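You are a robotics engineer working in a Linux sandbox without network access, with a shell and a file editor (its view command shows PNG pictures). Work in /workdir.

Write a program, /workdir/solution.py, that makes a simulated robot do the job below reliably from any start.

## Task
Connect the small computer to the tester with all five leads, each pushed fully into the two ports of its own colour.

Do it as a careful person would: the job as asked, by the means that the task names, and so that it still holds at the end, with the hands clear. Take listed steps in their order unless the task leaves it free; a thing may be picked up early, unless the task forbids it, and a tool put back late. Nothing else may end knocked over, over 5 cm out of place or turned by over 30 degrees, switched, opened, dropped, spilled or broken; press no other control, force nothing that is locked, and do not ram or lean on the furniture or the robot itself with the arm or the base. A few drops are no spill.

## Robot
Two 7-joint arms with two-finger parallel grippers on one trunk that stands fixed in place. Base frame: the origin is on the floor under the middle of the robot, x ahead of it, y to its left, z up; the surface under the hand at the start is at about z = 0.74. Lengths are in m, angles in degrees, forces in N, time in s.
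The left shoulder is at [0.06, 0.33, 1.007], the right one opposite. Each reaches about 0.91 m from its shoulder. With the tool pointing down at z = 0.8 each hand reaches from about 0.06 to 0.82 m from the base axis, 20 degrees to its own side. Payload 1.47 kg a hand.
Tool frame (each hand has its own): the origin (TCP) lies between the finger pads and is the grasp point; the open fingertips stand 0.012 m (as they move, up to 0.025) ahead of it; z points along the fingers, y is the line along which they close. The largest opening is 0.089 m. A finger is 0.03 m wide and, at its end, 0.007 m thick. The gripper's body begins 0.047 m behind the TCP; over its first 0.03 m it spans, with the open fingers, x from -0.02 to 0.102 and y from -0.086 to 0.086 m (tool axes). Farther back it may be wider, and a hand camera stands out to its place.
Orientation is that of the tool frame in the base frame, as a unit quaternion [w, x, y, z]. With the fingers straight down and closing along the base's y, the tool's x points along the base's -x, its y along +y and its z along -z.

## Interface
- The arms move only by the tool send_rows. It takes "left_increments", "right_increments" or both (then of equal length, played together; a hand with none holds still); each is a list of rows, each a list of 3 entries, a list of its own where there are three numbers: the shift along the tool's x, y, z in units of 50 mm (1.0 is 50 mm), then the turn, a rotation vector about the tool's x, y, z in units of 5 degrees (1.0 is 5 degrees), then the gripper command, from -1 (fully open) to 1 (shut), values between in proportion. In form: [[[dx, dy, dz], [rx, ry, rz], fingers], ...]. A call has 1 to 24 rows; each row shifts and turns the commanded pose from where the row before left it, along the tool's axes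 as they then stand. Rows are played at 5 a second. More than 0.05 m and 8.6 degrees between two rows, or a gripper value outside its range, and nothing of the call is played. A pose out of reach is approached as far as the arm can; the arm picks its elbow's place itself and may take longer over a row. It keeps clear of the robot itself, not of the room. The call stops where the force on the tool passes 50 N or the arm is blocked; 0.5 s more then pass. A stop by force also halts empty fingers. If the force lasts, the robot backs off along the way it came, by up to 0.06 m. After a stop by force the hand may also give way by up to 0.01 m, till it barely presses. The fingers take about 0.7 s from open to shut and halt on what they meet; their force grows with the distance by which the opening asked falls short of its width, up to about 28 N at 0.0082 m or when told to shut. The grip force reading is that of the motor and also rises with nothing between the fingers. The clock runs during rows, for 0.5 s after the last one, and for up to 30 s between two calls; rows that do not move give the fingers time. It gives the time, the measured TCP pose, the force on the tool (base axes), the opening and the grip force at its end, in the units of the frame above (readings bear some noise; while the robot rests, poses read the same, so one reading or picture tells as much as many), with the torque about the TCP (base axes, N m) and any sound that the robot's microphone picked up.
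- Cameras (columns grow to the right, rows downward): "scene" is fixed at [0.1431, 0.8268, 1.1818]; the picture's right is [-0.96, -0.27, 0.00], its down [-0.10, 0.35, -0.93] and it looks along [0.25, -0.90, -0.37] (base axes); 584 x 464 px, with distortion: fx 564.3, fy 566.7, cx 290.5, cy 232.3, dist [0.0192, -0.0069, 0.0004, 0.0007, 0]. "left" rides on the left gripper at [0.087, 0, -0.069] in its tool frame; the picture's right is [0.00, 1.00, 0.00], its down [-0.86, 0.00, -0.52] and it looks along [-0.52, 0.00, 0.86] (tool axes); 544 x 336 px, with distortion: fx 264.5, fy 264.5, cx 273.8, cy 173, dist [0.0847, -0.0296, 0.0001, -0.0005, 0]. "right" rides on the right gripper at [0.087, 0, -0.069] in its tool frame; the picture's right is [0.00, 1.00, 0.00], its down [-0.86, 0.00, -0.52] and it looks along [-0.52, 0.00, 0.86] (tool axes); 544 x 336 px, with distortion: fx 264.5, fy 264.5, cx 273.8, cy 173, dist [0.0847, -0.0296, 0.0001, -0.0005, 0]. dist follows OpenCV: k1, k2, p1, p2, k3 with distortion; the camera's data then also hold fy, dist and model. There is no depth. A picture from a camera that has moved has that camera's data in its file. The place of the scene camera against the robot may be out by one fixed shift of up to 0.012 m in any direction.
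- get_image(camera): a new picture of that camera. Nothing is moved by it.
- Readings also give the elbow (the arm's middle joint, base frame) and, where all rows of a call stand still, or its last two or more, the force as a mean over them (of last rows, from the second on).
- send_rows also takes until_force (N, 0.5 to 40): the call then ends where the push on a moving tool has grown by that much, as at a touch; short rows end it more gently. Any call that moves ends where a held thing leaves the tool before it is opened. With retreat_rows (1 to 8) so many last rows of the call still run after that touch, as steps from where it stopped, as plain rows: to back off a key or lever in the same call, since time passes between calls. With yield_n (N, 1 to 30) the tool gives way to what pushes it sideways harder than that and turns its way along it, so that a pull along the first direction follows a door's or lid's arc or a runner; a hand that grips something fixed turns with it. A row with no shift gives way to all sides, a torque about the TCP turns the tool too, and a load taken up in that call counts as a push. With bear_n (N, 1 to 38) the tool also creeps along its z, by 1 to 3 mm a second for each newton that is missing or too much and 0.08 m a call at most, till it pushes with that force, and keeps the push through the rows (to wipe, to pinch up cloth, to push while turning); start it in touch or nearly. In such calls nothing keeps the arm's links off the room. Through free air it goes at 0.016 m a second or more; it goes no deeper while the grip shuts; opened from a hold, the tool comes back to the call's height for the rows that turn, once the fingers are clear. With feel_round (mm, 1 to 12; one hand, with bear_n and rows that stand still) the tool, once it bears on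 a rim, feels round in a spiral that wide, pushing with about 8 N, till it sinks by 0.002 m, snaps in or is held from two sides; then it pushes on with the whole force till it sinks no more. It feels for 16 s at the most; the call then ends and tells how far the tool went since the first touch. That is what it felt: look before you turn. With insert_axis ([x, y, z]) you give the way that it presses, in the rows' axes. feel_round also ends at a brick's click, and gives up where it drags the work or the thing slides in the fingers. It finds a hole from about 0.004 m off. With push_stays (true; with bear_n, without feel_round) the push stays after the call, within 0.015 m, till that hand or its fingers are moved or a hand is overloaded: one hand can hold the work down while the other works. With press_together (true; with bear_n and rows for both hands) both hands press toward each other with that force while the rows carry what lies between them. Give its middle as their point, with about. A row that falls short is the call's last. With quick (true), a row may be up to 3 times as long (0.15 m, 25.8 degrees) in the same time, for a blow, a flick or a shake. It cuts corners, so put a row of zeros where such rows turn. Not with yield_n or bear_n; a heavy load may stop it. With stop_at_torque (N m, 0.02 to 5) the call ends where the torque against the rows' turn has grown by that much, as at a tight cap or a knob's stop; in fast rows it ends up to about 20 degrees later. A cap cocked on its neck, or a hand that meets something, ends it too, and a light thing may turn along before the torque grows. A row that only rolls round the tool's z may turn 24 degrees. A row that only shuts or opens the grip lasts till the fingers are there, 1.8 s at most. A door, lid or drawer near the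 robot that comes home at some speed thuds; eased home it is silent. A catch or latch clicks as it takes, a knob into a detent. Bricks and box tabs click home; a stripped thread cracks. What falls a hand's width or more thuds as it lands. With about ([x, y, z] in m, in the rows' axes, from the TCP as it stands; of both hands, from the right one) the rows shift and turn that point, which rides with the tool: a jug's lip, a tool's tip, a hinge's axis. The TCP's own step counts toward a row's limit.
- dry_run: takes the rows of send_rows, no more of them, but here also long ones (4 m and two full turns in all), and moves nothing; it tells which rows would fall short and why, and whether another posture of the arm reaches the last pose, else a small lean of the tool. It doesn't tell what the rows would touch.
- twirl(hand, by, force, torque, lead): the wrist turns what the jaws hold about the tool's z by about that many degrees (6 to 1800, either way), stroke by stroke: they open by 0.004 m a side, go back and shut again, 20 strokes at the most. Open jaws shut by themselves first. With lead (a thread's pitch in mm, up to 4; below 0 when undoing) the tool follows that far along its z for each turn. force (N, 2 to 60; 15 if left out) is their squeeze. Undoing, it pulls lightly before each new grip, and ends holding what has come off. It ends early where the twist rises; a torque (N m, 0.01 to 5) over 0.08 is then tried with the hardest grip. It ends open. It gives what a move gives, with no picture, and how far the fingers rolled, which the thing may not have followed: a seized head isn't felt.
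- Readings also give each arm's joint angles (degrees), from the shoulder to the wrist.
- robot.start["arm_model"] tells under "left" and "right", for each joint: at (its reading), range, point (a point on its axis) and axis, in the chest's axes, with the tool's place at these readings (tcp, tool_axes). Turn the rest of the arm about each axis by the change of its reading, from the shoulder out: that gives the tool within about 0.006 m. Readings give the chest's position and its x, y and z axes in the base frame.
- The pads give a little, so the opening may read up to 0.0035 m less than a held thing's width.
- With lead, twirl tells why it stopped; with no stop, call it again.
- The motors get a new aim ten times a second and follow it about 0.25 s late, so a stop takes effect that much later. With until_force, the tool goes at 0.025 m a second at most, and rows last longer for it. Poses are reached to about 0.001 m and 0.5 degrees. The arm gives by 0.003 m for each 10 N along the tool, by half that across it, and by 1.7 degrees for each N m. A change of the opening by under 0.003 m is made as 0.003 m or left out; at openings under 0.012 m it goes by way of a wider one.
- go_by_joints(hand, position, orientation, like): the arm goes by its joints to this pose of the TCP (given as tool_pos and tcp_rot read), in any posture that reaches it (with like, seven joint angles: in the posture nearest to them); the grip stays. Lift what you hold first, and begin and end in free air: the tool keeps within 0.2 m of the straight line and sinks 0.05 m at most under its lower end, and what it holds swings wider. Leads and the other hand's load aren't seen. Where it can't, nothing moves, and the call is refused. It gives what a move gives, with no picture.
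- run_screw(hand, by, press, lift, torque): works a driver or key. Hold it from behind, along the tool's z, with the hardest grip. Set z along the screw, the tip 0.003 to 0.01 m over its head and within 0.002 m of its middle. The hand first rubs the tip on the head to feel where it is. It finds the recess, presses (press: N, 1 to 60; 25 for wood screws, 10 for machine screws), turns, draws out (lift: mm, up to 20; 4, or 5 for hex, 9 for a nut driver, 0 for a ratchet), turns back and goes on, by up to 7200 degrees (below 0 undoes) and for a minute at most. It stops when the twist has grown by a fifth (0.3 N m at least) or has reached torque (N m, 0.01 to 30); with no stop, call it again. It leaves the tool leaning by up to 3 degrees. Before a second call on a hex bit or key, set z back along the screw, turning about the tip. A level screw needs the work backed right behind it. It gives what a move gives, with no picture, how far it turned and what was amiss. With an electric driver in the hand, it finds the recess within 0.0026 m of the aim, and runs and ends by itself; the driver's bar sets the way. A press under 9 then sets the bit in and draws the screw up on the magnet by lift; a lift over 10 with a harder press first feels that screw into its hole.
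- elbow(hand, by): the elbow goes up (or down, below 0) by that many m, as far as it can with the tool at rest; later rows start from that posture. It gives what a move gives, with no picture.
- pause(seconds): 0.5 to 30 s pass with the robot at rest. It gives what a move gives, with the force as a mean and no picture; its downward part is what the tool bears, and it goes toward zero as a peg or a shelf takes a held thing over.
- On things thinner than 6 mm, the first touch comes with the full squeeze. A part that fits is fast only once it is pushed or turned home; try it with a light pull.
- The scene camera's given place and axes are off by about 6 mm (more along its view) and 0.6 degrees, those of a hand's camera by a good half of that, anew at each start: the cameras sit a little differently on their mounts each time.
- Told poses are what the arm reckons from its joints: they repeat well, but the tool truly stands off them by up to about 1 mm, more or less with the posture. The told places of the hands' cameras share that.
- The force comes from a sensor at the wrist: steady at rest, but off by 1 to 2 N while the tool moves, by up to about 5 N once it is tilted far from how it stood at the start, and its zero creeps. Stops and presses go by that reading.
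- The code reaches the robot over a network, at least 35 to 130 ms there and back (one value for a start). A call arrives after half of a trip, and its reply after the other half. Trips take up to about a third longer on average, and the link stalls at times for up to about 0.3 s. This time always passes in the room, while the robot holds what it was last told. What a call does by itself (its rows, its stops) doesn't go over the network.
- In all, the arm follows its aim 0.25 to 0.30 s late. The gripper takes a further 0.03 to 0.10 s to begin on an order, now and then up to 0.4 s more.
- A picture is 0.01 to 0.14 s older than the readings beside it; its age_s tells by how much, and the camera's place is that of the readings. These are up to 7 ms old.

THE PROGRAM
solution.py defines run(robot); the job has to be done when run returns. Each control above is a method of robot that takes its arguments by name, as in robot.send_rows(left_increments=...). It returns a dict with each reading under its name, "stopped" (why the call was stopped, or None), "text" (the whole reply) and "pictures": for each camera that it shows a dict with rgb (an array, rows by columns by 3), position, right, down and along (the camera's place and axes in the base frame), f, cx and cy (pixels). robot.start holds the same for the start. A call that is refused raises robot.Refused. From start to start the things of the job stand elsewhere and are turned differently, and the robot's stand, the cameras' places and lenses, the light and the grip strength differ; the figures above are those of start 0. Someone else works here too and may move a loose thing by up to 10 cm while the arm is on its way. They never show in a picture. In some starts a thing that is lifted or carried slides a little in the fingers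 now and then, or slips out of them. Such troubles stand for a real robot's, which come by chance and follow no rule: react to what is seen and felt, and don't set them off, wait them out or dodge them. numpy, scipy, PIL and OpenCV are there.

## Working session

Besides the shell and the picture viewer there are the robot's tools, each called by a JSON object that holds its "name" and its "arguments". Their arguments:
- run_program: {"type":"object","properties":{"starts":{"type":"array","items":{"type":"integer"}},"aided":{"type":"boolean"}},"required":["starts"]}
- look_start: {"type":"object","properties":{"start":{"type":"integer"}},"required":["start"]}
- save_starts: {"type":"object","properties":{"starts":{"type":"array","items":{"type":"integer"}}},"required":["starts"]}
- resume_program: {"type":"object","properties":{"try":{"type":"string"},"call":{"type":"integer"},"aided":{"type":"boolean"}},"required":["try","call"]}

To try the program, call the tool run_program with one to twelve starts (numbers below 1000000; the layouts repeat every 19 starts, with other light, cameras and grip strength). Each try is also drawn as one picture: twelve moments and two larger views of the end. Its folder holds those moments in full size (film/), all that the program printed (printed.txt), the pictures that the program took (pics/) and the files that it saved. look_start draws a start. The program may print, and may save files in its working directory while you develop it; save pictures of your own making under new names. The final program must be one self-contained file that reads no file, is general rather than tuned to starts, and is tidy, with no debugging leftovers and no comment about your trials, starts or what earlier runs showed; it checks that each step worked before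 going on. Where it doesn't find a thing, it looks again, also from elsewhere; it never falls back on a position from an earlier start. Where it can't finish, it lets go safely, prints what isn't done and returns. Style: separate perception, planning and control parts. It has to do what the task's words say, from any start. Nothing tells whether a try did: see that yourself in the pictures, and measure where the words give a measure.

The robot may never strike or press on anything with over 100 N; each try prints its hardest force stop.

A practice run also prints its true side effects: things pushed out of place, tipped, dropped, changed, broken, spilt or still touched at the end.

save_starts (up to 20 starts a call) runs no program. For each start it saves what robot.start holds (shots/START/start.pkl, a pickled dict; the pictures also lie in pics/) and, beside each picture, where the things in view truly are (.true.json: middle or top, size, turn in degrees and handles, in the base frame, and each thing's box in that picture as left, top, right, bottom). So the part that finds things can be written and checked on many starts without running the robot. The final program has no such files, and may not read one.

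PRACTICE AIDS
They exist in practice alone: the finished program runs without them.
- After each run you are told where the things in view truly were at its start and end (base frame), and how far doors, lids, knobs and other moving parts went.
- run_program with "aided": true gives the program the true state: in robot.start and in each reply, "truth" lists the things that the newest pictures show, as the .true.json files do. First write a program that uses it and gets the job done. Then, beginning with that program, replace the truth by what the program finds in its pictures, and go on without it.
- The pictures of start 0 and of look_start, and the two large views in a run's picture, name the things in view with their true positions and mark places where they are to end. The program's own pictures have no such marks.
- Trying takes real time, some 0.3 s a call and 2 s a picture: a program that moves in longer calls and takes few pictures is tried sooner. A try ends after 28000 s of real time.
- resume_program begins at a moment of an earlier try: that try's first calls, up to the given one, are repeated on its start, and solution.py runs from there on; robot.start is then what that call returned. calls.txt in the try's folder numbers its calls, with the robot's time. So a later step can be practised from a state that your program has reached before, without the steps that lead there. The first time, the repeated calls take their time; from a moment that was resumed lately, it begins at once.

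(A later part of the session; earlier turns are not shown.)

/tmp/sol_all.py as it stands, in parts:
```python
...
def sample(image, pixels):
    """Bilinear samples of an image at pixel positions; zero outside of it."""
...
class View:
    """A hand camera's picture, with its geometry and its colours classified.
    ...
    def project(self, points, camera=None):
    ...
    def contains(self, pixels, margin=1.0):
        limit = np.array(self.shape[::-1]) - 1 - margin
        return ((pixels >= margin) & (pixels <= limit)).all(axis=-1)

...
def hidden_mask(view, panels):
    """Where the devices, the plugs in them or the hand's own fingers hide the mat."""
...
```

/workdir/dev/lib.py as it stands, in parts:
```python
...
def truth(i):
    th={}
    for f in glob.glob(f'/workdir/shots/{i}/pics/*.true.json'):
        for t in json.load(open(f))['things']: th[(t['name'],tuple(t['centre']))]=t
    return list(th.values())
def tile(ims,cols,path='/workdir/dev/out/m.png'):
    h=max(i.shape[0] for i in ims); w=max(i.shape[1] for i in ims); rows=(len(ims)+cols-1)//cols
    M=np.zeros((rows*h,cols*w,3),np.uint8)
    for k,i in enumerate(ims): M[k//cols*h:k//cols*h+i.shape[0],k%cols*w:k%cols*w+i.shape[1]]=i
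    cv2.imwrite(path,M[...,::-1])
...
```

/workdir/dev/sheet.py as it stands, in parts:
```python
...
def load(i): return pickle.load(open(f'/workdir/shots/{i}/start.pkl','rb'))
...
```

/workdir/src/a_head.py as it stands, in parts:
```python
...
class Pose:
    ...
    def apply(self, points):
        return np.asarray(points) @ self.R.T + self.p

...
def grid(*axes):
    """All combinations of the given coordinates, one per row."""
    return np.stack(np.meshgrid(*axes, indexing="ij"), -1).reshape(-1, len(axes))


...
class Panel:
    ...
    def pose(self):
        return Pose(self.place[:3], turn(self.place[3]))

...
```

```bash
cd /workdir && cat src/e_plan.py src/g_arm.py; cat dev/build.sh dev/harness.py dev/e7.py dev/lib.py
```

```text
# ==============================================================================
# Planning
# ==============================================================================

def looking_at(point, distance, yaw, tilt):
    """The tool pose that puts a point in the middle of the hand camera's picture."""
    axes = tool_axes(yaw, tilt)
    return Pose(point - axes @ CAMERA_IN_TOOL.apply([0.0, 0.0, distance]), axes)


def panel_search_poses(side):
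    return [Pose(np.array([x, side * y, 0.99]), tool_axes(side * yaw * DEG, 12 * DEG))
            for x, y, yaw in ((0.36, 0.18, 0), (0.3, 0.3, 10), (0.46, 0.16, -15), (0.3, 0.16, 0))]


def calibration_poses(panel, side):
    """Looks at a panel from directions different enough to tell the camera's mount."""
    return [looking_at(panel.pose.p, distance, panel.place[3] + side * yaw * DEG, tilt * DEG)
            for distance, yaw, tilt in ((0.26, 0, -5), (0.23, 35, 22), (0.23, -35, 22))]


def overview_poses(panel, side):
    """Looks straight down at the mat, from the likeliest places on."""
    spots = ((-0.14, 0.16), (-0.12, 0.0), (-0.2, 0.28), (0.0, 0.27), (-0.16, -0.14), (-0.26, 0.08))
    poses = []
    for ahead, aside in spots:
        x, y, _ = panel.pose.apply([ahead, side * aside, 0.0])
        point = np.array([max(x, 0.31), y, panel.table_z])
        poses.append(looking_at(point, 0.3, 0.0, -CAMERA_TILT))
    return poses


def parking_pose(side):
    return Pose(np.array([0.38, side * 0.42, 1.0]), tool_axes())


# ---- Room for the hand -------------------------------------------------------

def surface_points(corners, spacing=9 * MM):
    """Points all over a six-sided solid, given by its corners in the order of `grid`."""
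    cube = corners.reshape(2, 2, 2, 3)
    counts = [int(np.linalg.norm(np.diff(cube, axis=k), axis=-1).max() / spacing) + 2
              for k in range(3)]
    shares = grid(*(np.linspace(0, 1, count) for count in counts))
    shares = shares[(shares % 1 == 0).any(axis=1)]
    a, b, c = (np.c_[1 - shares[:, k], shares[:, k]] for k in range(3))
    return np.einsum("ni,nj,nk,ijkd->nd", a, b, c, cube)


@lru_cache(maxsize=None)
def hand_points(opening_mm):
    """Points on the hand in the tool frame: fingers, body, plug box and camera."""
    body = [np.r_[grid([-23, 23], [-52, 52], [-47]), grid([-38, 38], [-52, 52], [-160])],
            box_corners([-57, -18, -125], [-30, 18, -82]), box_corners([68, -20, -100], [104, 20, -52])]
    solids = finger_solids(opening_mm * MM) + [corners * MM for corners in body]
    return np.vstack([surface_points(corners) for corners in solids])


def clearance(points, panels):
    """How far points keep from the devices and from what is seated in them."""
    least = np.inf
    for panel in panels:
        local = panel.pose.inverse().apply(points)
        boxes = [panel.case()]
        for colour in panel.seated:
            y, half = (panel.colours.index(colour) - 2) * PORT_PITCH, KINDS[colour].width / 2
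            boxes.append(([-BODY_LENGTH - 2 * BOOT_LENGTH, y - half, -PORT_HEIGHT],
                          [0.0, y + half, KINDS[colour].height / 2]))
        for low, high in boxes:
            least = min(least, np.maximum(low - local, local - high).max(axis=1).min())
    return least


def hand_clearance(tool, opening, panels):
    return clearance(tool.apply(hand_points(int(np.ceil(opening / MM)))), panels)


# ---- Grasps ------------------------------------------------------------------

GRASP_TILT = 4 * DEG
GRASP_SETBACK = 6 * MM
TIP_GAP = 1.2 * MM


@dataclass
class Grasp:
    """A way to take a plug: where the tool goes and how far the fingers are opened."""

    plug: Plug
    tool: Pose
    opening: float
    width: float  # of what the fingers close on
    clutter: float = 0.0  # area of other leads under the fingers, in square millimetres


def standing_on_mat(point, axes, opening, table_z, gap):
    """The tool pose with the fingers round a point and their lowest corner near the mat."""
    half = opening / 2 + FINGER_THICKNESS
    corners = grid([-FINGER_HALF_WIDTH + 2 * MM, FINGER_HALF_WIDTH - 2 * MM], [-half, half],
                   [FINGER_REACH]) @ axes.T
    height = table_z + gap - corners[:, 2].min()
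    depth = (point[2] - height) / axes[2, 2]
    return Pose(point - depth * axes[:, 2], axes)


def clutter_under(view, clutter, tool, opening, table_z):
    """The area of other leads under and between the fingers, in square millimetres."""
    half = (opening / 2 + FINGER_THICKNESS) / MM
    spots = tool.apply(grid(np.arange(-15.5, 16), np.arange(-half, half + 0.5), [FINGER_REACH / MM]) * MM)
    spots[:, 2] = table_z + 2.5 * MM
    return float(ramp(sample(clutter, view.project(spots)), 0.3, 0.7).sum())


def square_grasps(view, plug, panels):
    """Grasps on the body from which the plug can be pushed in, best first."""
    table_z, width = plug.middle[2] - plug.kind.height / 2, plug.kind.width
    clutter, axes = clutter_map(view, plug), tool_axes(plug.pose.heading, GRASP_TILT)
    rated = []
    for slack, aside in ((4, 0), (3, 0), (2, 0), (3, 1.2), (3, -1.2)):
        for back in (0, 2, 4):
            opening = width + 2 * slack * MM
            point = plug.pose.apply([-FINGER_HALF_WIDTH - GRASP_SETBACK - back * MM, aside * MM, 0])
            tool = standing_on_mat(point, axes, opening, table_z, TIP_GAP)
            if hand_clearance(tool, opening, panels) > 3 * MM:
                area = clutter_under(view, clutter, tool, opening, table_z)
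                rated.append((area + 4 * back + 3 * (4 - slack + abs(aside)),
                              Grasp(plug, tool, opening, width, area)))
    return [grasp for _, grasp in sorted(rated, key=lambda pair: pair[0])]


# ==============================================================================
# Control
# ==============================================================================

class Setback(Exception):
    """A step did not work out; the job goes on from a safe posture."""


class Arm:
    """One arm with its gripper and its camera."""

    def __init__(self, robot, hand):
        self.robot, self.hand, self.side = robot, hand, SIDE[hand]
        self.mount = np.zeros(6)
        self.opening = MAX_OPENING
        self.sounds = []
        self._read(robot.start)
        self.home_joints = self.joints
        self.aim = self.pose

    def _read(self, reply):
        w, x, y, z = reply[f"{self.hand}_tcp_rot"]
        self.pose = Pose(np.array(reply[f"{self.hand}_tool_pos"], float),
                         Rotation.from_quat([x, y, z, w]).as_matrix())
        self.force = np.array(reply[f"{self.hand}_force"], float)
        self.width = reply[f"{self.hand}_width"]
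        self.joints = list(reply[f"{self.hand}_joint angles"])
        self.sounds += [line for line in reply["text"].splitlines() if line.startswith("heard")]

    def _send(self, poses, **options):
        """Play one row for each pose. Returns why the call was stopped, if it was."""
        fingers = float(np.clip(1 - 2 * self.opening / MAX_OPENING, -1, 1))
        rows = []
        for before, after in zip([self.aim] + poses, poses):
            step = before.inverse() @ after
            spin = Rotation.from_matrix(step.R).as_rotvec()
            rows.append([(step.p / 0.05).tolist(), (spin / (5 * DEG)).tolist(), fingers])
        reply = self.robot.send_rows(**{f"{self.hand}_increments": rows}, **options)
        self._read(reply)
        self.aim = self.pose if reply["stopped"] or "bear_n" in options else poses[-1]
        return reply["stopped"]

    def _between(self, start, end, step):
        """Poses from start to end; the yaw goes the way round that the wrist allows."""
        first, last = (wrap(pose.heading, self.side * WRIST_MIDDLE) for pose in (start, end))
        upright = turn(-first) @ start.R
        bend = Rotation.from_matrix(upright.T @ turn(-last) @ end.R).as_rotvec()
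        angle = abs(last - first) + np.linalg.norm(bend)
        count = int(np.ceil(max(np.linalg.norm(end.p - start.p) / step, angle / (8.4 * DEG), 1)))
        return [Pose(start.p + share * (end.p - start.p),
                     turn(first + share * (last - first)) @ upright
                     @ Rotation.from_rotvec(share * bend).as_matrix())
                for share in np.arange(1, count + 1) / count]

    def travel(self, *waypoints, step=45 * MM, settle=1, **options):
        """Pass through the waypoints. Returns why the arm stopped early, if it did."""
        poses = []
        for start, end in zip((self.aim,) + waypoints, waypoints):
            poses += self._between(start, end, step)
        poses += poses[-1:] * settle
        for first in range(0, len(poses), 24):
            stopped = self._send(poses[first:first + 24], **options)
            if stopped:
                return stopped
        return None

    def move(self, *waypoints, **options):
        """Like travel, for a way that has to be free."""
        stopped = self.travel(*waypoints, **options)
        miss = np.linalg.norm(self.pose.p - self.aim.p)
        if stopped or miss > 6 * MM:
            self.aim = self.pose
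            raise Setback(f"the {self.hand} arm fell short ({stopped or 'out of reach'})")

    def set_opening(self, opening):
        self.opening = opening
        self._send([self.aim])

    def look(self):
        return View(self.robot.get_image(camera=self.hand)["pictures"][self.hand], self.mount)


#!/bin/bash
# build.sh [extra files]: solution = src + extras + harness
cd /workdir; cat src/*.py "$@" dev/harness.py > solution.py; python -c "import ast;ast.parse(open('/workdir/solution.py').read())"

# ---- dev harness ----
import pickle, time as _time, traceback
np.set_printoptions(precision=2,suppress=True,linewidth=170)
class Recorder:
    def __init__(s,robot):
        s._r=robot; s.start=robot.start; s.Refused=robot.Refused; s.log=[]; s.n=0; s.last=robot.start; s.tag=''
    def __getattr__(s,name):
        f=getattr(s._r,name)
        def call(**k):
            r=f(**k); s.n+=1
            if name=='get_image':
                s.log.append(dict(n=s.n,cam=k['camera'],tag=s.tag,picture=r['pictures'][k['camera']],truth=r.get('truth'),
                    readings={a:b for a,b in s.last.items() if a not in('pictures','truth','arm_model')}))
            else: s.last=r
            return r
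        return call
REC=None
_run=run
def run(robot):
    global REC
    REC=Recorder(robot)
    try: _run(REC)
    except Exception: traceback.print_exc(); print(traceback.format_exc())
    finally: pickle.dump(REC.log,open('log.pkl','wb'))
def run(robot):
    arms=[Arm(robot,h) for h in SIDE]
    panels=[]
    def note(view):
        for panel in find_panels(view):
            if all(np.linalg.norm(panel.place[:2]-o.place[:2])>0.15 for o in panels):
                place,_,n=fit_panel([view],panel,np.zeros(6))
                if n>35: panels.append(replace(panel,place=place))
    for a in arms: note(View(robot.start['pictures'][a.hand],a.mount))
    for k in range(4):
        for a in arms:
            if len(panels)<2:
                a.move(panel_search_poses(a.side)[k]); robot.tag='search'; note(a.look())
    panels.sort(key=lambda p:-p.place[1])
    arms[1].move(parking_pose(-1))
    for a,p in zip(arms,panels):
        views=[]
        for pose in calibration_poses(p,a.side):
            a.move(pose); robot.tag='cal'; views.append(a.look())
        t=_time.process_time()
        p.place,a.mount,n=fit_panel(views,p,a.mount,True)
        print(a.hand,p.place*[1e3,1e3,1e3,57.3],a.mount*np.repeat([1e3,57.3],3),n,_time.process_time()-t)
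        a.opening=0
        for pose in overview_poses(p,a.side)[:2]:
            a.move(pose); robot.tag='over'; a.look()
        print(a.joints)
        a.move(parking_pose(a.side))
    robot.log.append(dict(tag='state',panels=[(p.place,p.colours) for p in panels],mounts=[a.mount for a in arms]))
import glob, pickle, json, time, sys
src=''.join(open(f).read() for f in sorted(glob.glob('/workdir/src/*.py')))
open('/tmp/sol_all.py','w').write(src)
sys.path.insert(0,'/tmp')
from sol_all import *
np.set_printoptions(precision=2,suppress=True,linewidth=170)
def start(i): return pickle.load(open(f'/workdir/shots/{i}/start.pkl','rb'))
def truth(i):
    th={}
    for f in glob.glob(f'/workdir/shots/{i}/pics/*.true.json'):
        for t in json.load(open(f))['things']: th[(t['name'],tuple(t['centre']))]=t
    return list(th.values())
def tile(ims,cols,path='/workdir/dev/out/m.png'):
    h=max(i.shape[0] for i in ims); w=max(i.shape[1] for i in ims); rows=(len(ims)+cols-1)//cols
    M=np.zeros((rows*h,cols*w,3),np.uint8)
    for k,i in enumerate(ims): M[k//cols*h:k//cols*h+i.shape[0],k%cols*w:k%cols*w+i.shape[1]]=i
    cv2.imwrite(path,M[...,::-1])
def tcp(r,h):
    w,x,y,z=r[h+'_tcp_rot']; return Pose(np.array(r[h+'_tool_pos']),Rotation.from_quat([x,y,z,w]).as_matrix())
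def surveys():
    out={}
    for d in glob.glob('/workdir/runs/00[89]_*')+glob.glob('/workdir/runs/010_*'):
        L=pickle.load(open(d+'/log.pkl','rb'))
        if L[-1]['tag']=='state': out[int(d.split('start')[1])]=L
    return dict(sorted(out.items()))
def overlay(v,rgb,items,centre,half=36,sc=6,gamma=1):
    c=np.round(v.project(centre)).astype(int)-half
    im=window((255*(np.asarray(rgb)/255)**gamma).astype(np.uint8),c,2*half); im=cv2.resize(im,None,fx=sc,fy=sc,interpolation=cv2.INTER_CUBIC)
    for colour,pose,col in items:
        for part in ('body','boot','tip'):
            q=(v.project(pose.apply(PARTS[colour][part]))-c+.5)*sc-.5
            cv2.polylines(im,[cv2.convexHull(np.round(q).astype(np.int32))],True,col,1)
    return im
def true_pose(x):
    k=KINDS[x['name'].split()[0]]
    return Pose(np.array(x['centre'],float),turn((x['yaw']+90)*DEG)).advanced(x=(BODY_LENGTH-k.tip_length)/2)
```

View /workdir/start0/pics/000_scene.png

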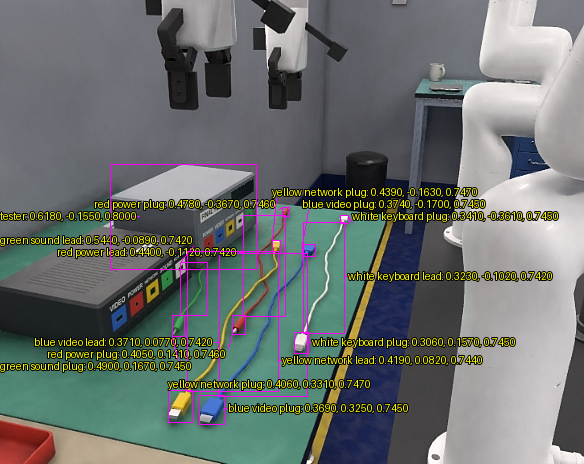

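```bash
cd /workdir && ls runs && cat dev/e5.py dev/base.py dev/t3.py dev/t5.py dev/mont.py; nproc; free -g
```

```text
002_start11
003_start11
004_start11
005_start11
006_start11
007_start0
008_start0
008_start1
008_start2
008_start3
009_start10
009_start11
009_start12
009_start13
009_start15
009_start18
009_start4
009_start5
009_start6
009_start7
009_start8
009_start9
def run(robot):
    b=R2(robot)
    import io, contextlib
    def mv(**k):
        with contextlib.redirect_stdout(io.StringIO()): r=b.move(**k)
        if r['stopped']: print('STOP',r['stopped'])
        return r
    def show(r,h,tag,P,n):
        tip=np.array(r[h+'_tool_pos'])+quat2R(r[h+'_tcp_rot'])@tipoff-P
        print(tag,'t',r['time_s'],'tip',np.round(tip*1000,1),'F',r[h+'_force'],'w',r[h+'_width'],r['stopped'],[l for l in r['text'].split('\n') if not l.startswith(('left','right','chest','time','stopped'))])
    def plugs(r,name): print([(t['centre'],t['yaw'],t['tilt']) for t in r['truth'] if t['name'].startswith(name) and 'plug' in t['name'] and t['centre'][2]>.76])
    tilt=10
    for h,name,c,yaw,w,port,L,tl in (('left','green',(0.447,0.252,0.745),90,0.011,-1,0.042,0.014),('right','red',(0.365,-0.21,0.746),-92,0.012,2,0.038,0.010),('right','blue',(0.317,-0.374,0.745),-92,0.020,1,0.037,0.009),('left','white',(0.241,0.131,0.7445),104,0.016,-2,0.037,0.009)):
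        d=np.array([np.cos(np.radians(yaw)),np.sin(np.radians(yaw)),0]); R=toolR(yaw,tilt); c=np.array(c)
        p=c+d*(L/2-tl-0.0245); p[2]=0.7688
        mv(**{h:(p+[0,0,0.12],R)}); b.fingers(h,w+0.008)
        mv(**{h:(p+[0,0,0.04],R)},still=2)
        mv(**{h:(p,R)},step=0.01,still=2)
        b.fingers(h,0); b.snap(h)
        pm,Rm=b.pose(h); tipoff=Rm.T@(c+d*L/2-pm); tipoff[1]=0
        mv(**{h:(p+[0,0,0.07],R)},step=0.02)
        pyaw,P=(2.37,np.array([0.4768,0.0667,0.7798])) if h=='left' else (1.93,np.array([0.4828,-0.2208,0.7797]))
        py=np.radians(pyaw); n=np.array([np.cos(py),np.sin(py),0]); u=np.array([-n[1],n[0],0]); P=P+u*0.043*port; R=toolR(pyaw,tilt)
        mv(**{h:(P-n*0.04-R@tipoff+[0,0,0.03],R)},step=0.02)
        mv(**{h:(P-n*0.03-R@tipoff,R)},step=0.02,still=2); plugs(b.snap(h),name)
        for dy,dz,pitch,feel in ((0,0,0,0),(1.2,0,0,0),(0,2,0,0),(0,2,0,4),(2.5,-1.5,0,4),(0,0,7,4)):
            R=toolR(pyaw,tilt+pitch); T=P-n*0.003+u*dy/1000+[0,0,dz/1000]-R@tipoff
            mv(**{h:(T-n*0.004,R)},step=0.01,still=1); mv(**{h:(T,R)},step=0.01,still=2); show(b.last,h,f'--{name} {dy,dz,pitch,feel}',P,n)
            o=dict(bear_n=25,insert_axis=list(map(float,R.T@n)))
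            if feel: o['feel_round']=feel
            try: b.last=robot.send_rows(**{h+'_increments':[[[0,0,0],[0,0,0],1]]*(4 if feel else 15)},**o)
            except robot.Refused as e: print('refused',e); continue
            show(b.last,h,'  pushed',P,n)
            if pitch: plugs(b.snap(h),name); break
            p,Rn=b.pose(h); mv(**{h:(p-n*0.03,Rn)},step=0.003,still=1); show(b.last,h,'  pulled',P,n)
        b.fingers(h,w+0.008); p,R=b.pose(h); mv(**{h:(p-n*0.02+[0,0,0.05],R)},step=0.02); plugs(b.snap(h),name)
        mv(**{h:([0.35,0.25 if h=='left' else -0.3,0.95],toolR(0,0))})
    b.snap('scene'); b.dump()
import numpy as np, pickle, time
from scipy.spatial.transform import Rotation as Rot
def quat2R(q): return Rot.from_quat([q[1],q[2],q[3],q[0]]).as_matrix()
DOWN=np.array([[-1.,0,0],[0,1,0],[0,0,-1]])
def toolR(yaw,tilt,roll=0):
    return Rot.from_euler('z',yaw,degrees=True).as_matrix()@Rot.from_euler('x',roll,degrees=True).as_matrix()@Rot.from_euler('y',-tilt,degrees=True).as_matrix()@DOWN
class R2:
    def __init__(s,robot):
        s.r=robot; s.last=robot.start; s.grip={'left':-1,'right':-1}; s.shots=[]
    def pose(s,h): return np.array(s.last[h+'_tool_pos']),quat2R(s.last[h+'_tcp_rot'])
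    def rows(s,h,p,R,n,g,p0=None,R0=None):
        if p0 is None: p0,R0=s.pose(h)
        rv=Rot.from_matrix(R0.T@R).as_rotvec()
        rows=[]
        for i in range(n):
            Ri=R0@Rot.from_rotvec(rv*i/n).as_matrix()
            rows.append([list(map(float,Ri.T@(p-p0)/n/0.05)),list(map(float,np.degrees(rv)/n/5)),float(g)])
        return rows
    def need(s,h,p,R,step=0.04,ang=7):
        p0,R0=s.pose(h)
        return int(max(1,np.ceil(np.linalg.norm(p-p0)/step),np.ceil(np.degrees(Rot.from_matrix(R0.T@R).magnitude())/ang)))
    def move(s,step=0.04,still=1,opts={},**t):
        t={h:(np.array(v[0],float),v[1]) for h,v in t.items()}
        n=max(s.need(h,*v,step=step) for h,v in t.items())
        rows={h:s.rows(h,*v,n,s.grip[h])+[[[0,0,0],[0,0,0],float(s.grip[h])]]*still for h,v in t.items()}
        for i in range(0,n+still,24):
            s.last=s.r.send_rows(**{h+'_increments':r[i:i+24] for h,r in rows.items()},**opts)
            if s.last['stopped']: print('stopped',s.last['stopped']); break
        for h,v in t.items():
            p,R=s.pose(h); print(h,'t',s.last['time_s'],'err mm',np.round((p-v[0])*1000,1),'deg',np.round(np.degrees(Rot.from_matrix(R@v[1].T).as_rotvec()),2),'F',s.last[h+'_force'],s.last[h+'_joint angles'])
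        return s.last
    def fingers(s,h,w,n=1):
        s.grip[h]=float(np.clip(1-2*w/0.0888,-1,1))
        s.last=s.r.send_rows(**{h+'_increments':[[[0,0,0],[0,0,0],s.grip[h]]]*n})
        print(h,'width',s.last[h+'_width'],s.last[h+'_grasp_force'],'t',s.last['time_s'])
    def snap(s,c,tag=''):
        r=s.r.get_image(camera=c); r['tag']=tag; r['cam']=c; s.shots.append(r); return r
    def dump(s,name='shots.pkl'): pickle.dump(s.shots,open(name,'wb'))
from lib import *
D=pickle.load(open('out/over.pkl','rb')); E=[]; TS=[]; tt=[]
for st,(ps,vs) in D.items():
    out=[]
    for n,(h,pic,m,T) in enumerate(vs):
        v=View(pic,m,0.0); t=time.time(); pl=find_plugs(v,ps,COLOURS); tt.append(time.time()-t); hid=hidden_mask(v,ps)
        tr=[x for x in T if 'plug' in x['name']]; seen=set(); off=[]
        for p in pl:
            c=p.pose.apply([(p.kind.tip_length-BODY_LENGTH)/2,0,0])
            cand=[(np.linalg.norm(c[:2]-x['centre'][:2]),k) for k,x in enumerate(tr) if x['name'].startswith(p.colour)]
            d,k=min(cand) if cand else (1,0)
            if d>0.012: out.append(f'FALSE {n} {p.colour} {p.score:.2f} {len(p.cord)} {v.project(c).astype(int)}')
            else:
                dy=wrap(p.pose.heading-(tr[k]['yaw']+90)*DEG)/DEG
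                seen.add(k); off.append((c-tr[k]['centre'])[:2]*1e3); E.append(np.r_[p.pose.R.T@(c-tr[k]['centre'])*1e3,dy,COLOURS.index(p.colour)]); TS.append(p.score)
                if abs(dy)>5 or p.score<0.85 or d>.004 : out.append(f'weak {n} {p.colour} {p.score:.2f} {len(p.cord)} dyaw {dy:.0f} d {d*1e3:.1f} {v.project(c).astype(int)}')
        for k,x in enumerate(tr):
            P=lying_pose(x['centre'],(x['yaw']+90)*DEG); q=v.project(P.apply([[-.004,0,0],[-.024,0,0],[-.042,0,0]]))
            if k not in seen and v.contains(q,3).all() and not sample(hid.astype(np.float32),q).any(): out.append(f"MISS {n} {x['name'][:5]} {q[1].astype(int)}")
        out.append(str(np.round(np.mean(off,0),1)))
    print(st,*out)
E=np.array(E); print(np.mean(tt),np.percentile(TS,[0,5,20,50]))
for k,c in enumerate(COLOURS): e=E[E[:,4]==k]; print(c,len(e),np.median(e,0)[:4],1.48*np.median(abs(e-np.median(e,0)),0)[:4])
from lib import *
D=pickle.load(open('out/over.pkl','rb'))
for st,(ps,vs) in D.items():
    res={}
    for n,(h,pic,m,T) in enumerate(vs):
        v=View(pic,m,0.0)
        for p in find_plugs(v,ps,COLOURS):
            t=time.time(); g=square_grasps(v,p,ps); t=time.time()-t
            key=('L' if np.sin(p.pose.heading)>0 else 'R')+p.colour[0]
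            d=clearance(p.middle[None],ps)
            res.setdefault(key,[]).append((round(g[0].clutter) if g else -1,round(d*1e3)))
    print(st,len(res),{k:v for k,v in sorted(res.items()) if any(a[0]<0 or a[0]>10 for a in v)})
print(t)
import sys, cv2, numpy as np
# usage: mont.py out cols scale files...
out,cols,sc=sys.argv[1],int(sys.argv[2]),float(sys.argv[3])
ims=[]
for f in sys.argv[4:]:
    crop=None
    if '@' in f: f,c=f.split('@'); crop=list(map(int,c.split(',')))
    im=cv2.imread(f)
    if crop: im=im[crop[1]:crop[3],crop[0]:crop[2]]
    im=cv2.resize(im,None,fx=sc,fy=sc,interpolation=cv2.INTER_CUBIC if sc>1 else cv2.INTER_AREA)
    cv2.putText(im,f.split('/')[-1][:-4],(3,14),0,0.5,(0,255,255),1); ims.append(im)
h=max(i.shape[0] for i in ims); w=max(i.shape[1] for i in ims)
rows=(len(ims)+cols-1)//cols
M=np.zeros((rows*h,cols*w,3),np.uint8)
for k,i in enumerate(ims): M[k//cols*h:k//cols*h+i.shape[0],k%cols*w:k%cols*w+i.shape[1]]=i
cv2.imwrite(out,M)
2
               total        used        free      shared  buff/cache   available
Mem:               3           0           3           0           0           3
Swap:              0           0           0
```

```bash
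cd /workdir && ls runs/006_start11 && cut -c1-330 runs/006_start11/printed.txt | grep -v "^left t\|^right t" | head -90
```

```text
calls.txt
film
film.png
pics
printed.txt
shots.pkl
solution.py
left width 0.0185 0.0 t 4.8
left width 0.0106 27.9 t 9.3
[([0.428, 0.022, 0.78], -87.0, 89)]
--green (0, 0, 0, 0) t 18.4 tip [-3.1 -0.3 -0.1] F [0.0, 0.0, -0.4] w 0.0106 None []
  pushed t 22.0 tip [13.   0.4 -2.1] F [-24.9, 4.3, 9.3] w 0.0106 None ['heard: snap']
  pulled t 24.8 tip [-2.3 -0.3 -0.7] F [0.1, 0.1, -0.3] w 0.0106 None ['heard: pop']
--green (1.2, 0, 0, 0) t 26.9 tip [-3.   0.8  0.2] F [0.1, 0.2, -0.4] w 0.0106 None []
  pushed t 30.5 tip [ 9.6  0.3 -2.3] F [-25.0, 3.9, 7.5] w 0.0106 None []
  pulled t 33.5 tip [-5.   1.2 -0.9] F [0.1, -0.3, -0.6] w 0.0106 None []
--green (0, 2, 0, 0) t 35.7 tip [-2.7 -0.2  2.7] F [-0.2, -0.1, -0.2] w 0.0106 None []
  pushed t 37.0 tip [ 8.8 -1.6  4.5] F [0.1, -0.4, -0.1] w 0.0 stopped in row 4 (left hand): the held thing left the tool; the commanded pose is now the measured one []
  pulled t 39.8 tip [-20.4  -2.3   3.7] F [0.1, -0.1, -0.1] w 0.0 None []
--green (0, 2, 0, 4) t 42.2 tip [-2.6 -0.   2.8] F [-0.2, -0.2, -0.2] w 0.0 None []
  pushed t 53.6 tip [20.5  0.4 13.6] F [-10.9, 0.8, 3.9] w 0.0 None ['the left tool went since the first touch: [0.0011, -0.0024, 0.0107]']
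  pulled t 56.4 tip [-4.6  0.7 13.4] F [-0.2, -0.3, -0.2] w 0.0 None []
--green (2.5, -1.5, 0, 4) t 58.8 tip [-2.7  2.7 -2.6] F [0.1, -0.3, -0.2] w 0.0 None []
  pushed t 77.4 tip [20.2  8.9 -4. ] F [-7.7, -4.1, -0.1] w 0.0 None ['the left tool went since the first touch: [0.0, 0.0051, -0.0007]']
  pulled t 80.4 tip [-4.7 11.7 -1.6] F [-0.1, -0.1, 0.1] w 0.0 None []
--green (0, 0, 7, 4) t 82.8 tip [-2.6  0.5 -0.1] F [-0.1, -0.2, -0.1] w 0.0 None []
  pushed t 101.5 tip [20.6  2.   0.2] F [-9.0, -2.3, -0.7] w 0.0 None ['the left tool went since the first touch: [0.0, 0.0015, 0.0008]']
[]
left width 0.0188 0.1 t 103.0
[]
right width 0.0195 0.0 t 111.5
right width 0.0116 27.9 t 116.1
[([0.431, -0.138, 0.779], -89.0, 90)]
--red (0, 0, 0, 0) t 125.4 tip [-3.1 -0.1 -0.2] F [-0.3, 0.3, 0.0] w 0.0116 None []
  pushed t 129.0 tip [10.5 -0.2 -1.1] F [-25.3, -4.2, 13.2] w 0.0116 None ['heard: snap']
  pulled t 131.8 tip [-8.4 -0.3 -2. ] F [0.0, 0.3, 0.1] w 0.0116 None ['heard: pop']
--red (1.2, 0, 0, 0) t 134.0 tip [-3.8  1.   0.1] F [-0.2, 0.3, -0.1] w 0.0116 None []
  pushed t 137.6 tip [10.8  0.1 -1.3] F [-25.6, -5.8, 12.2] w 0.0116 None ['heard: snap']
  pulled t 140.4 tip [-8.1  0.9  0.4] F [0.1, 0.4, 0.0] w 0.0116 None ['heard: pop']
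--red (0, 2, 0, 0) t 142.6 tip [-3.1  0.5  2.2] F [-0.2, 0.4, 0.0] w 0.0116 None []
  pushed t 146.2 tip [11.   0.2 -1. ] F [-25.4, -3.0, 9.1] w 0.0116 None ['heard: snap']
  pulled t 149.1 tip [-7.   0.3  1.1] F [0.0, 0.4, -0.1] w 0.0116 None ['heard: pop']
--red (0, 2, 0, 4) t 151.2 tip [-3.7 -0.7  2.2] F [0.0, 0.4, 0.1] w 0.0116 None []
  pushed t 155.2 tip [11.5  0.4 -1.2] F [-1.7, 0.2, 0.6] w 0.0116 stopped in row 4 (right hand): it sank and bears again, or is held from two sides; the commanded pose is now the measured one ['the right tool went since the first touch: [0.0092, 0.0005, 0.0014]', 'heard: snap']
  pulled t 158.0 tip [-18.1  -0.6  -2.3] F [-0.1, 0.3, 0.1] w 0.0116 None ['heard: pop']
--red (2.5, -1.5, 0, 4) t 160.4 tip [-3.5  2.6 -1.4] F [-0.2, 0.5, 0.2] w 0.0116 None []
  pushed t 164.2 tip [11.9  0.2 -2. ] F [-1.3, 0.6, 0.3] w 0.0116 stopped in row 4 (right hand): it sank and bears again, or is held from two sides; the commanded pose is now the measured one ['the right tool went since the first touch: [0.0105, -0.0006, 0.0023]', 'heard: snap']
  pulled t 167.0 tip [-18.1  -0.3  -2.4] F [0.1, 0.3, 0.0] w 0.0116 None ['heard: pop']
--red (0, 0, 7, 4) t 169.4 tip [-2.9  0.6 -0.5] F [-0.2, 0.3, 0.0] w 0.0116 None []
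  pushed t 181.3 tip [12.1  0.2 -1.8] F [-1.6, 0.1, 0.9] w 0.0116 stopped in row 4 (right hand): it sank and bears again, or is held from two sides; the commanded pose is now the measured one ['the right tool went since the first touch: [0.011, 0.0009, 0.0054]', 'heard: snap']
[([0.471, -0.135, 0.78], -88.0, 91)]
right width 0.0208 0.1 t 182.4
[([0.471, -0.135, 0.78], -88.0, 91)]
right width 0.0277 0.0 t 190.4
right width 0.0201 27.6 t 194.8
[([0.433, -0.181, 0.78], -89.0, 93)]
--blue (0, 0, 0, 0) t 204.2 tip [-3.1 -0.3  0.1] F [-0.1, 0.1, 0.1] w 0.0201 None []
  pushed t 207.8 tip [ 9.2  0.2 -0.9] F [-25.2, -1.5, 12.8] w 0.0201 None ['heard: snap']
  pulled t 210.6 tip [-9.5 -0.3 -1.1] F [0.0, 0.3, 0.1] w 0.0201 None ['heard: pop']
--blue (1.2, 0, 0, 0) t 212.8 tip [-2.8  1.3  0.1] F [-0.1, 0.2, 0.1] w 0.0201 None []
  pushed t 216.4 tip [ 9.3  0.8 -1.1] F [-27.0, -3.3, 14.1] w 0.0201 None ['heard: snap']
  pulled t 219.2 tip [-8.8  0.8 -1. ] F [0.1, 0.2, 0.2] w 0.0201 None ['heard: pop']
--blue (0, 2, 0, 0) t 221.4 tip [-3.1 -0.3  2.1] F [0.0, 0.0, 0.0] w 0.0201 None []
  pushed t 225.0 tip [ 9.3  0.5 -0.6] F [-25.0, -1.2, 9.3] w 0.0201 None ['heard: snap']
  pulled t 227.8 tip [-8.  -0.2  0.4] F [0.0, 0.2, 0.0] w 0.0201 None ['heard: pop']
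--blue (0, 2, 0, 4) t 230.0 tip [-3.4 -0.2  1.9] F [-0.1, 0.1, 0.0] w 0.0201 None []
  pushed t 235.4 tip [ 9.5  0.2 -0.6] F [-2.9, 0.2, 2.9] w 0.0201 stopped in row 4 (right hand): it sank and bears again, or is held from two sides; the commanded pose is now the measured one ['the right tool went since the first touch: [0.0083, 0.0005, 0.0021]', 'heard: snap']
  pulled t 238.2 tip [-19.8  -0.6  -0.1] F [0.0, 0.2, 0.0] w 0.0201 None ['heard: pop']
--blue (2.5, -1.5, 0, 4) t 240.6 tip [-2.7  2.5 -1.8] F [0.1, 0.2, 0.1] w 0.0201 None []
  pushed t 247.1 tip [11.5  0.5 -0.1] F [-1.5, 0.5, 0.2] w 0.0201 stopped in row 4 (right hand): it sank and bears again, or is held from two sides; the commanded pose is now the measured one ['the right tool went since the first touch: [0.0127, -0.002, 0.0045]', 'heard: snap']
  pulled t 249.9 tip [-17.8  -0.2  -0.9] F [0.1, 0.2, -0.1] w 0.0201 None ['heard: pop']
--blue (0, 0, 7, 4) t 252.3 tip [-3.1  0.6 -0.4] F [-0.1, 0.2, 0.3] w 0.0201 None []
  pushed t 262.2 tip [12.   0.4 -0.2] F [-1.9, 0.0, -0.8] w 0.0201 stopped in row 4 (right hand): it sank and bears again, or is held from two sides; the commanded pose is now the measured one ['the right tool went since the first touch: [0.0103, 0.0005, 0.0047]', 'heard: snap']
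[([0.473, -0.178, 0.78], -88.0, 90)]
right width 0.0281 0.1 t 263.2
[([0.473, -0.178, 0.78], -88.0, 90)]
left width 0.0241 0.1 t 271.3
left width 0.0158 28.1 t 275.9
[([0.432, -0.021, 0.78], -87.0, 91)]
--white (0, 0, 0, 0) t 285.4 tip [-2.8 -0.   0.5] F [-0.4, -0.1, 0.1] w 0.0158 None []
  pushed t 289.0 tip [12.5 -2.4 -0.8] F [-23.6, 1.9, 5.8] w 0.0158 None ['heard: snap']
  pulled t 292.0 tip [-2.4 -0.2  0.3] F [-0.4, -0.1, 0.0] w 0.0158 None ['heard: pop']
--white (1.2, 0, 0, 0) t 294.2 tip [-3.2  0.1 -0.4] F [-0.7, -0.2, -0.2] w 0.0158 None []
  pushed t 297.8 tip [14.6 -3.1 -1.2] F [-21.4, 1.1, 4.3] w 0.0158 None ['heard: snap']
  pulled t 300.8 tip [-1.7  0.4  0.1] F [-0.7, -0.3, 0.0] w 0.0158 None ['heard: pop']
--white (0, 2, 0, 0) t 303.0 tip [-2.7 -0.   2. ] F [-0.7, -0.2, -0.3] w 0.0158 None []
  pushed t 306.6 tip [20.2 -4.6 -1.1] F [-19.8, -3.4, 1.4] w 0.0158 None ['heard: snap']
  pulled t 309.6 tip [ 9.3  2.2 -0.9] F [7.2, -1.9, -6.3] w 0.0158 None []
--white (0, 2, 0, 4) t 312.0 tip [-3.6 -0.5  1.6] F [-0.5, -0.4, 0.0] w 0.0158 None []
  pushed t 318.4 tip [12.9  1.2 -1.4] F [0.0, -1.2, -1.1] w 0.0158 stopped in row 4 (left hand): it sank and bears again, or is held from two sides; the commanded pose is now the measured one ['the left tool went since the first touch: [0.0154, 0.0019, 0.0018]', 'heard: snap']
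  pulled t 321.2 tip [-17.4  -0.1  -1.7] F [-0.6, 0.1, -0.2] w 0.0158 None ['heard: pop']
--white (2.5, -1.5, 0, 4) t 323.6 tip [-3.7  1.9 -1. ] F [-0.8, -0.4, -0.1] w 0.0158 None []
  pushed t 333.3 tip [14.1  0.4 -2.2] F [-2.0, 0.7, 0.0] w 0.0158 stopped in row 4 (left hand): it sank and bears again, or is held from two sides; the commanded pose is now the measured one ['the left tool went since the first touch: [0.0127, -0.0009, 0.0034]']
  pulled t 336.1 tip [-15.7  -0.6  -1.4] F [-0.4, -0.2, -0.4] w 0.0158 None []
--white (0, 0, 7, 4) t 338.8 tip [-2.6  0.8 -0.6] F [-0.8, -0.3, -0.3] w 0.0158 None []
  pushed t 345.9 tip [10.5  3.2 -2. ] F [-2.2, 0.2, 0.2] w 0.0158 stopped in row 4 (left hand): it sank and bears again, or is held from two sides; the commanded pose is now the measured one ['the left tool went since the first touch: [0.014, 0.0033, 0.0045]', 'heard: snap']
[([0.471, -0.017, 0.78], -88.0, 91)]
```

```bash
cd /workdir/dev && cat > t6.py <<'EOF'
from lib import *
D=pickle.load(open('out/over.pkl','rb')); ims=[]
sel=[int(a) for a in sys.argv[1:]]
for st in sel:
    ps,vs=D[st]
    xs=np.arange(0.70,0.2,-0.00125); ys=np.arange(0.48,-0.5,-0.00125)
    G=grid(xs,ys,[0.744]).reshape(len(xs),len(ys),3)
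    out=np.zeros(G.shape,np.float32); best=np.full(G.shape[:2],1e9)
    for h,pic,m,T in vs:
        v=View(pic,m,0.0); q=v.project(G); hid=hidden_mask(v,[])
        d=np.linalg.norm(q-v.centre,axis=-1)+1e9*(~v.contains(q,2))+1e4*(sample(hid.astype(np.float32),q)>0)
        k=d<best; out[k]=sample(v.rgb,q)[k]; best[k]=d[k]
    im=np.clip(out*1.2,0,255).astype(np.uint8)
    for p in ps:
        c=p.pose.apply([[0,-.125,0],[0,.125,0],[.18,.125,0],[.18,-.125,0]])
        cv2.polylines(im,[np.c_[(0.48-c[:,1])/0.00125,(0.70-c[:,0])/0.00125].astype(np.int32)],True,(255,0,255),1)
    cv2.putText(im,str(st),(5,25),0,0.9,(255,255,0),2); ims.append(im)
tile(ims,2)
EOF
python t6.py 0 1 2 4 6 7 11 12
```

```text
(no output)
```

View /workdir/dev/out/m.png

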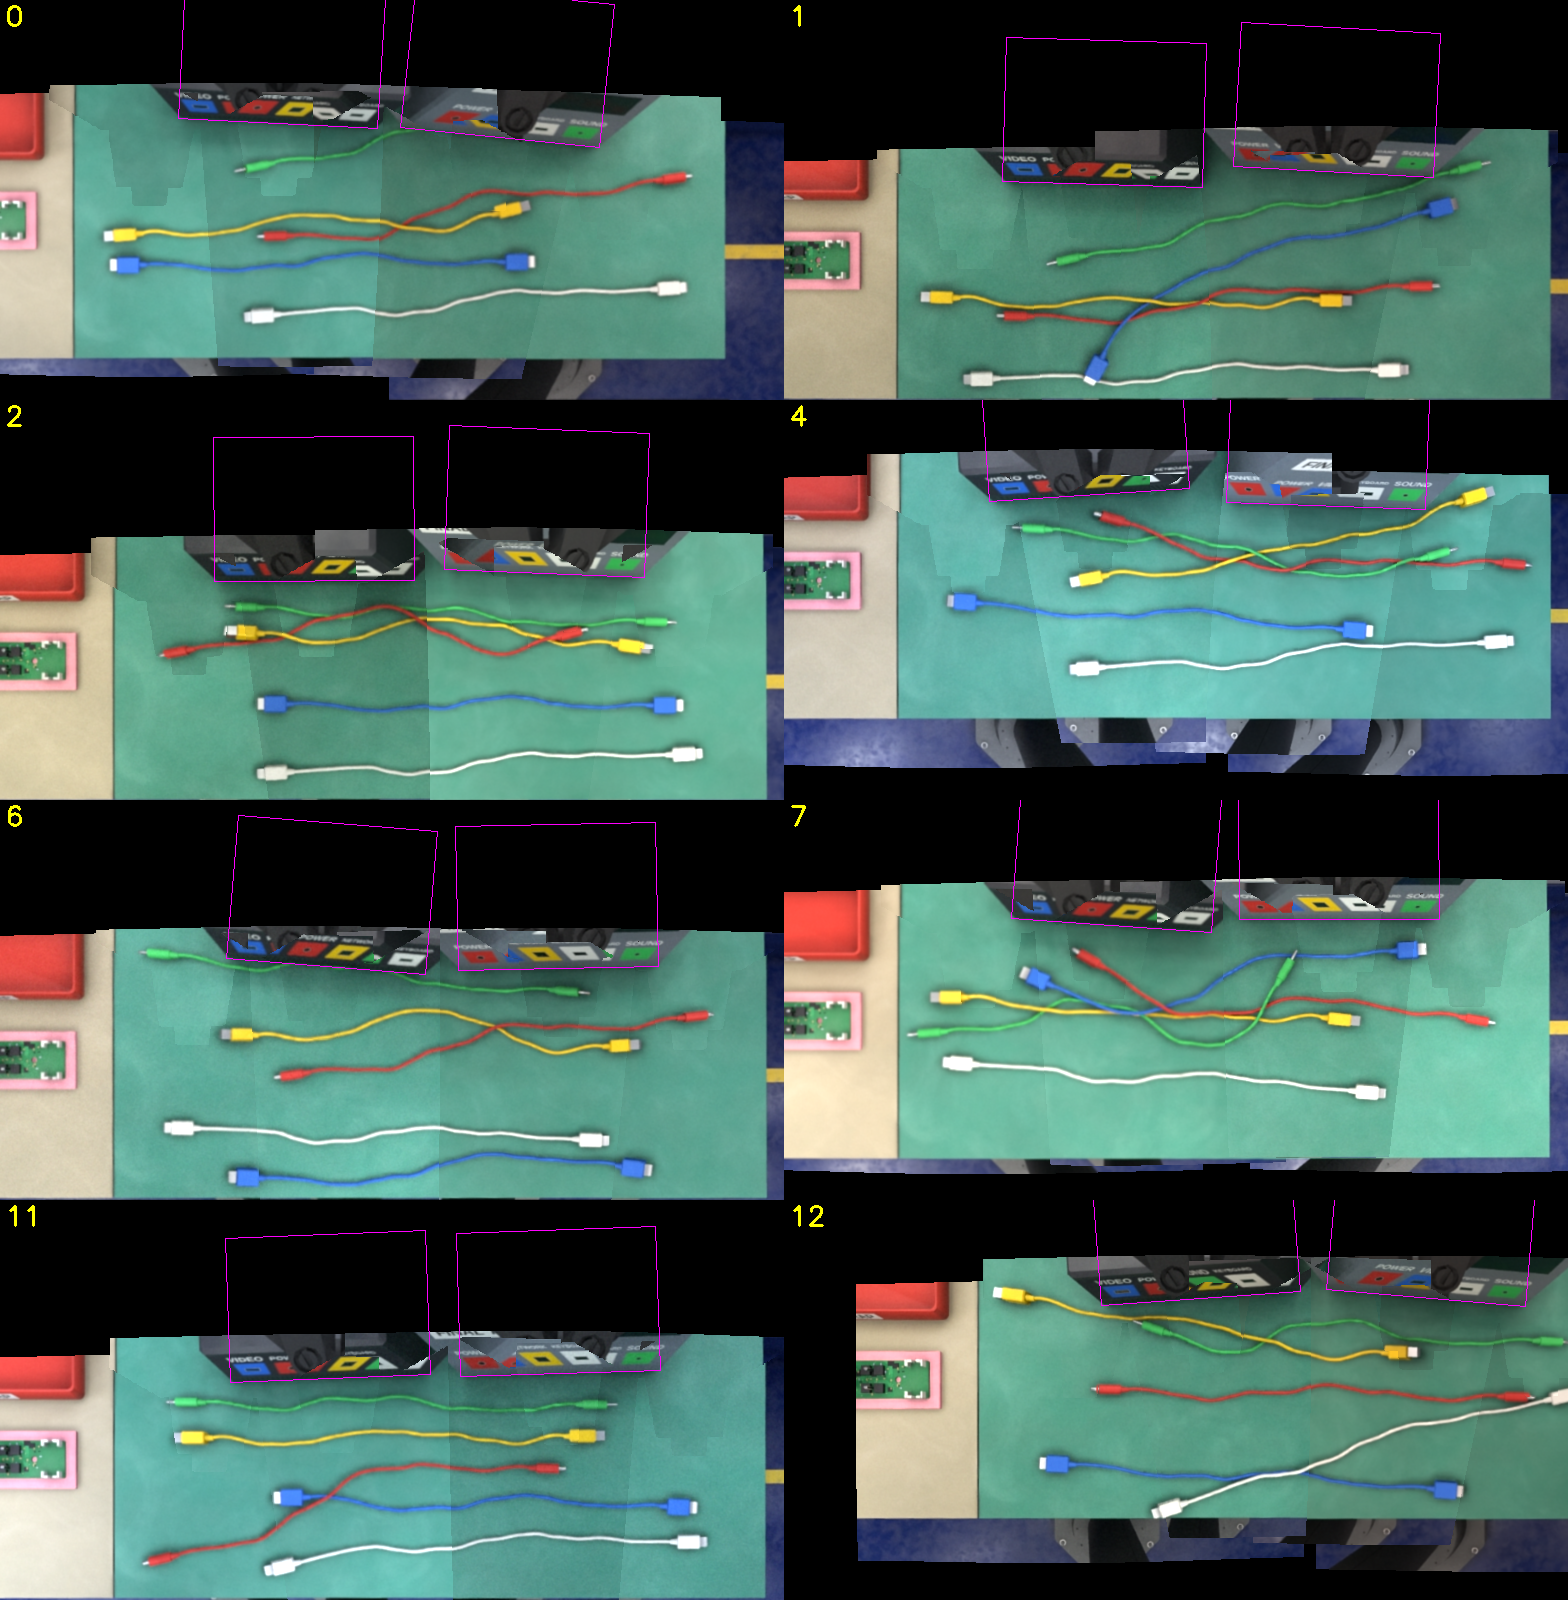

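```bash
cd /workdir/dev && ls ../runs/008_start0/pics ../runs/009_start6/pics && python - <<'EOF'
from lib import *
for i in (0,6):
    for t in truth(i):
        if 'green' in t['name'] or 'tester' in t['name'] or 'comp' in t['name']: print(i,t['name'],t['centre'],t.get('size'),t.get('yaw'))
L=pickle.load(open('../runs/008_start0/log.pkl','rb'))
ims=[cv2.resize(e['picture']['rgb'],None,fx=1.5,fy=1.5,interpolation=cv2.INTER_CUBIC) for e in L if e['tag']=='cal' and e['cam']=='right']
L=pickle.load(open('../runs/009_start6/log.pkl','rb'))
ims+=[cv2.resize(e['picture']['rgb'],None,fx=1.5,fy=1.5,interpolation=cv2.INTER_CUBIC) for e in L if e['tag']=='cal' and e['cam']=='left'][1:2]
tile([(255*(i/255)**.7).astype(np.uint8) for i in ims],2)
EOF
```

```text
../runs/008_start0/pics:
000_left.json
000_left.png
000_right.json
000_right.png
000_scene.json
000_scene.png
003_left.json
003_left.png
006_left.json
006_left.png
008_left.json
008_left.png
011_left.json
011_left.png
013_left.json
013_left.png
017_right.json
017_right.png
019_right.json
019_right.png
022_right.json
022_right.png
024_right.json
024_right.png
026_right.json
026_right.png

../runs/009_start6/pics:
000_left.json
000_left.png
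000_right.json
000_right.png
000_scene.json
000_scene.png
003_left.json
003_left.png
006_left.json
006_left.png
008_left.json
008_left.png
011_left.json
011_left.png
013_left.json
013_left.png
017_right.json
017_right.png
019_right.json
019_right.png
022_right.json
022_right.png
024_right.json
024_right.png
026_right.json
026_right.png
0 green sound lead [0.544, -0.089, 0.742] None None
0 green sound plug [0.49, 0.167, 0.745] [0.01, 0.01, 0.042] 12.0
0 green sound plug [0.6, -0.345, 0.745] [0.01, 0.01, 0.042] -168.0
0 tester [0.618, -0.155, 0.8] [0.25, 0.18, 0.12] -96.0
6 green sound lead [0.484, 0.024, 0.742] None None
6 green sound plug [0.508, 0.285, 0.745] [0.01, 0.01, 0.042] -5.0
6 green sound plug [0.461, -0.237, 0.745] [0.01, 0.01, 0.042] 175.0
6 tester [0.579, -0.217, 0.8] [0.25, 0.18, 0.12] -89.0
```

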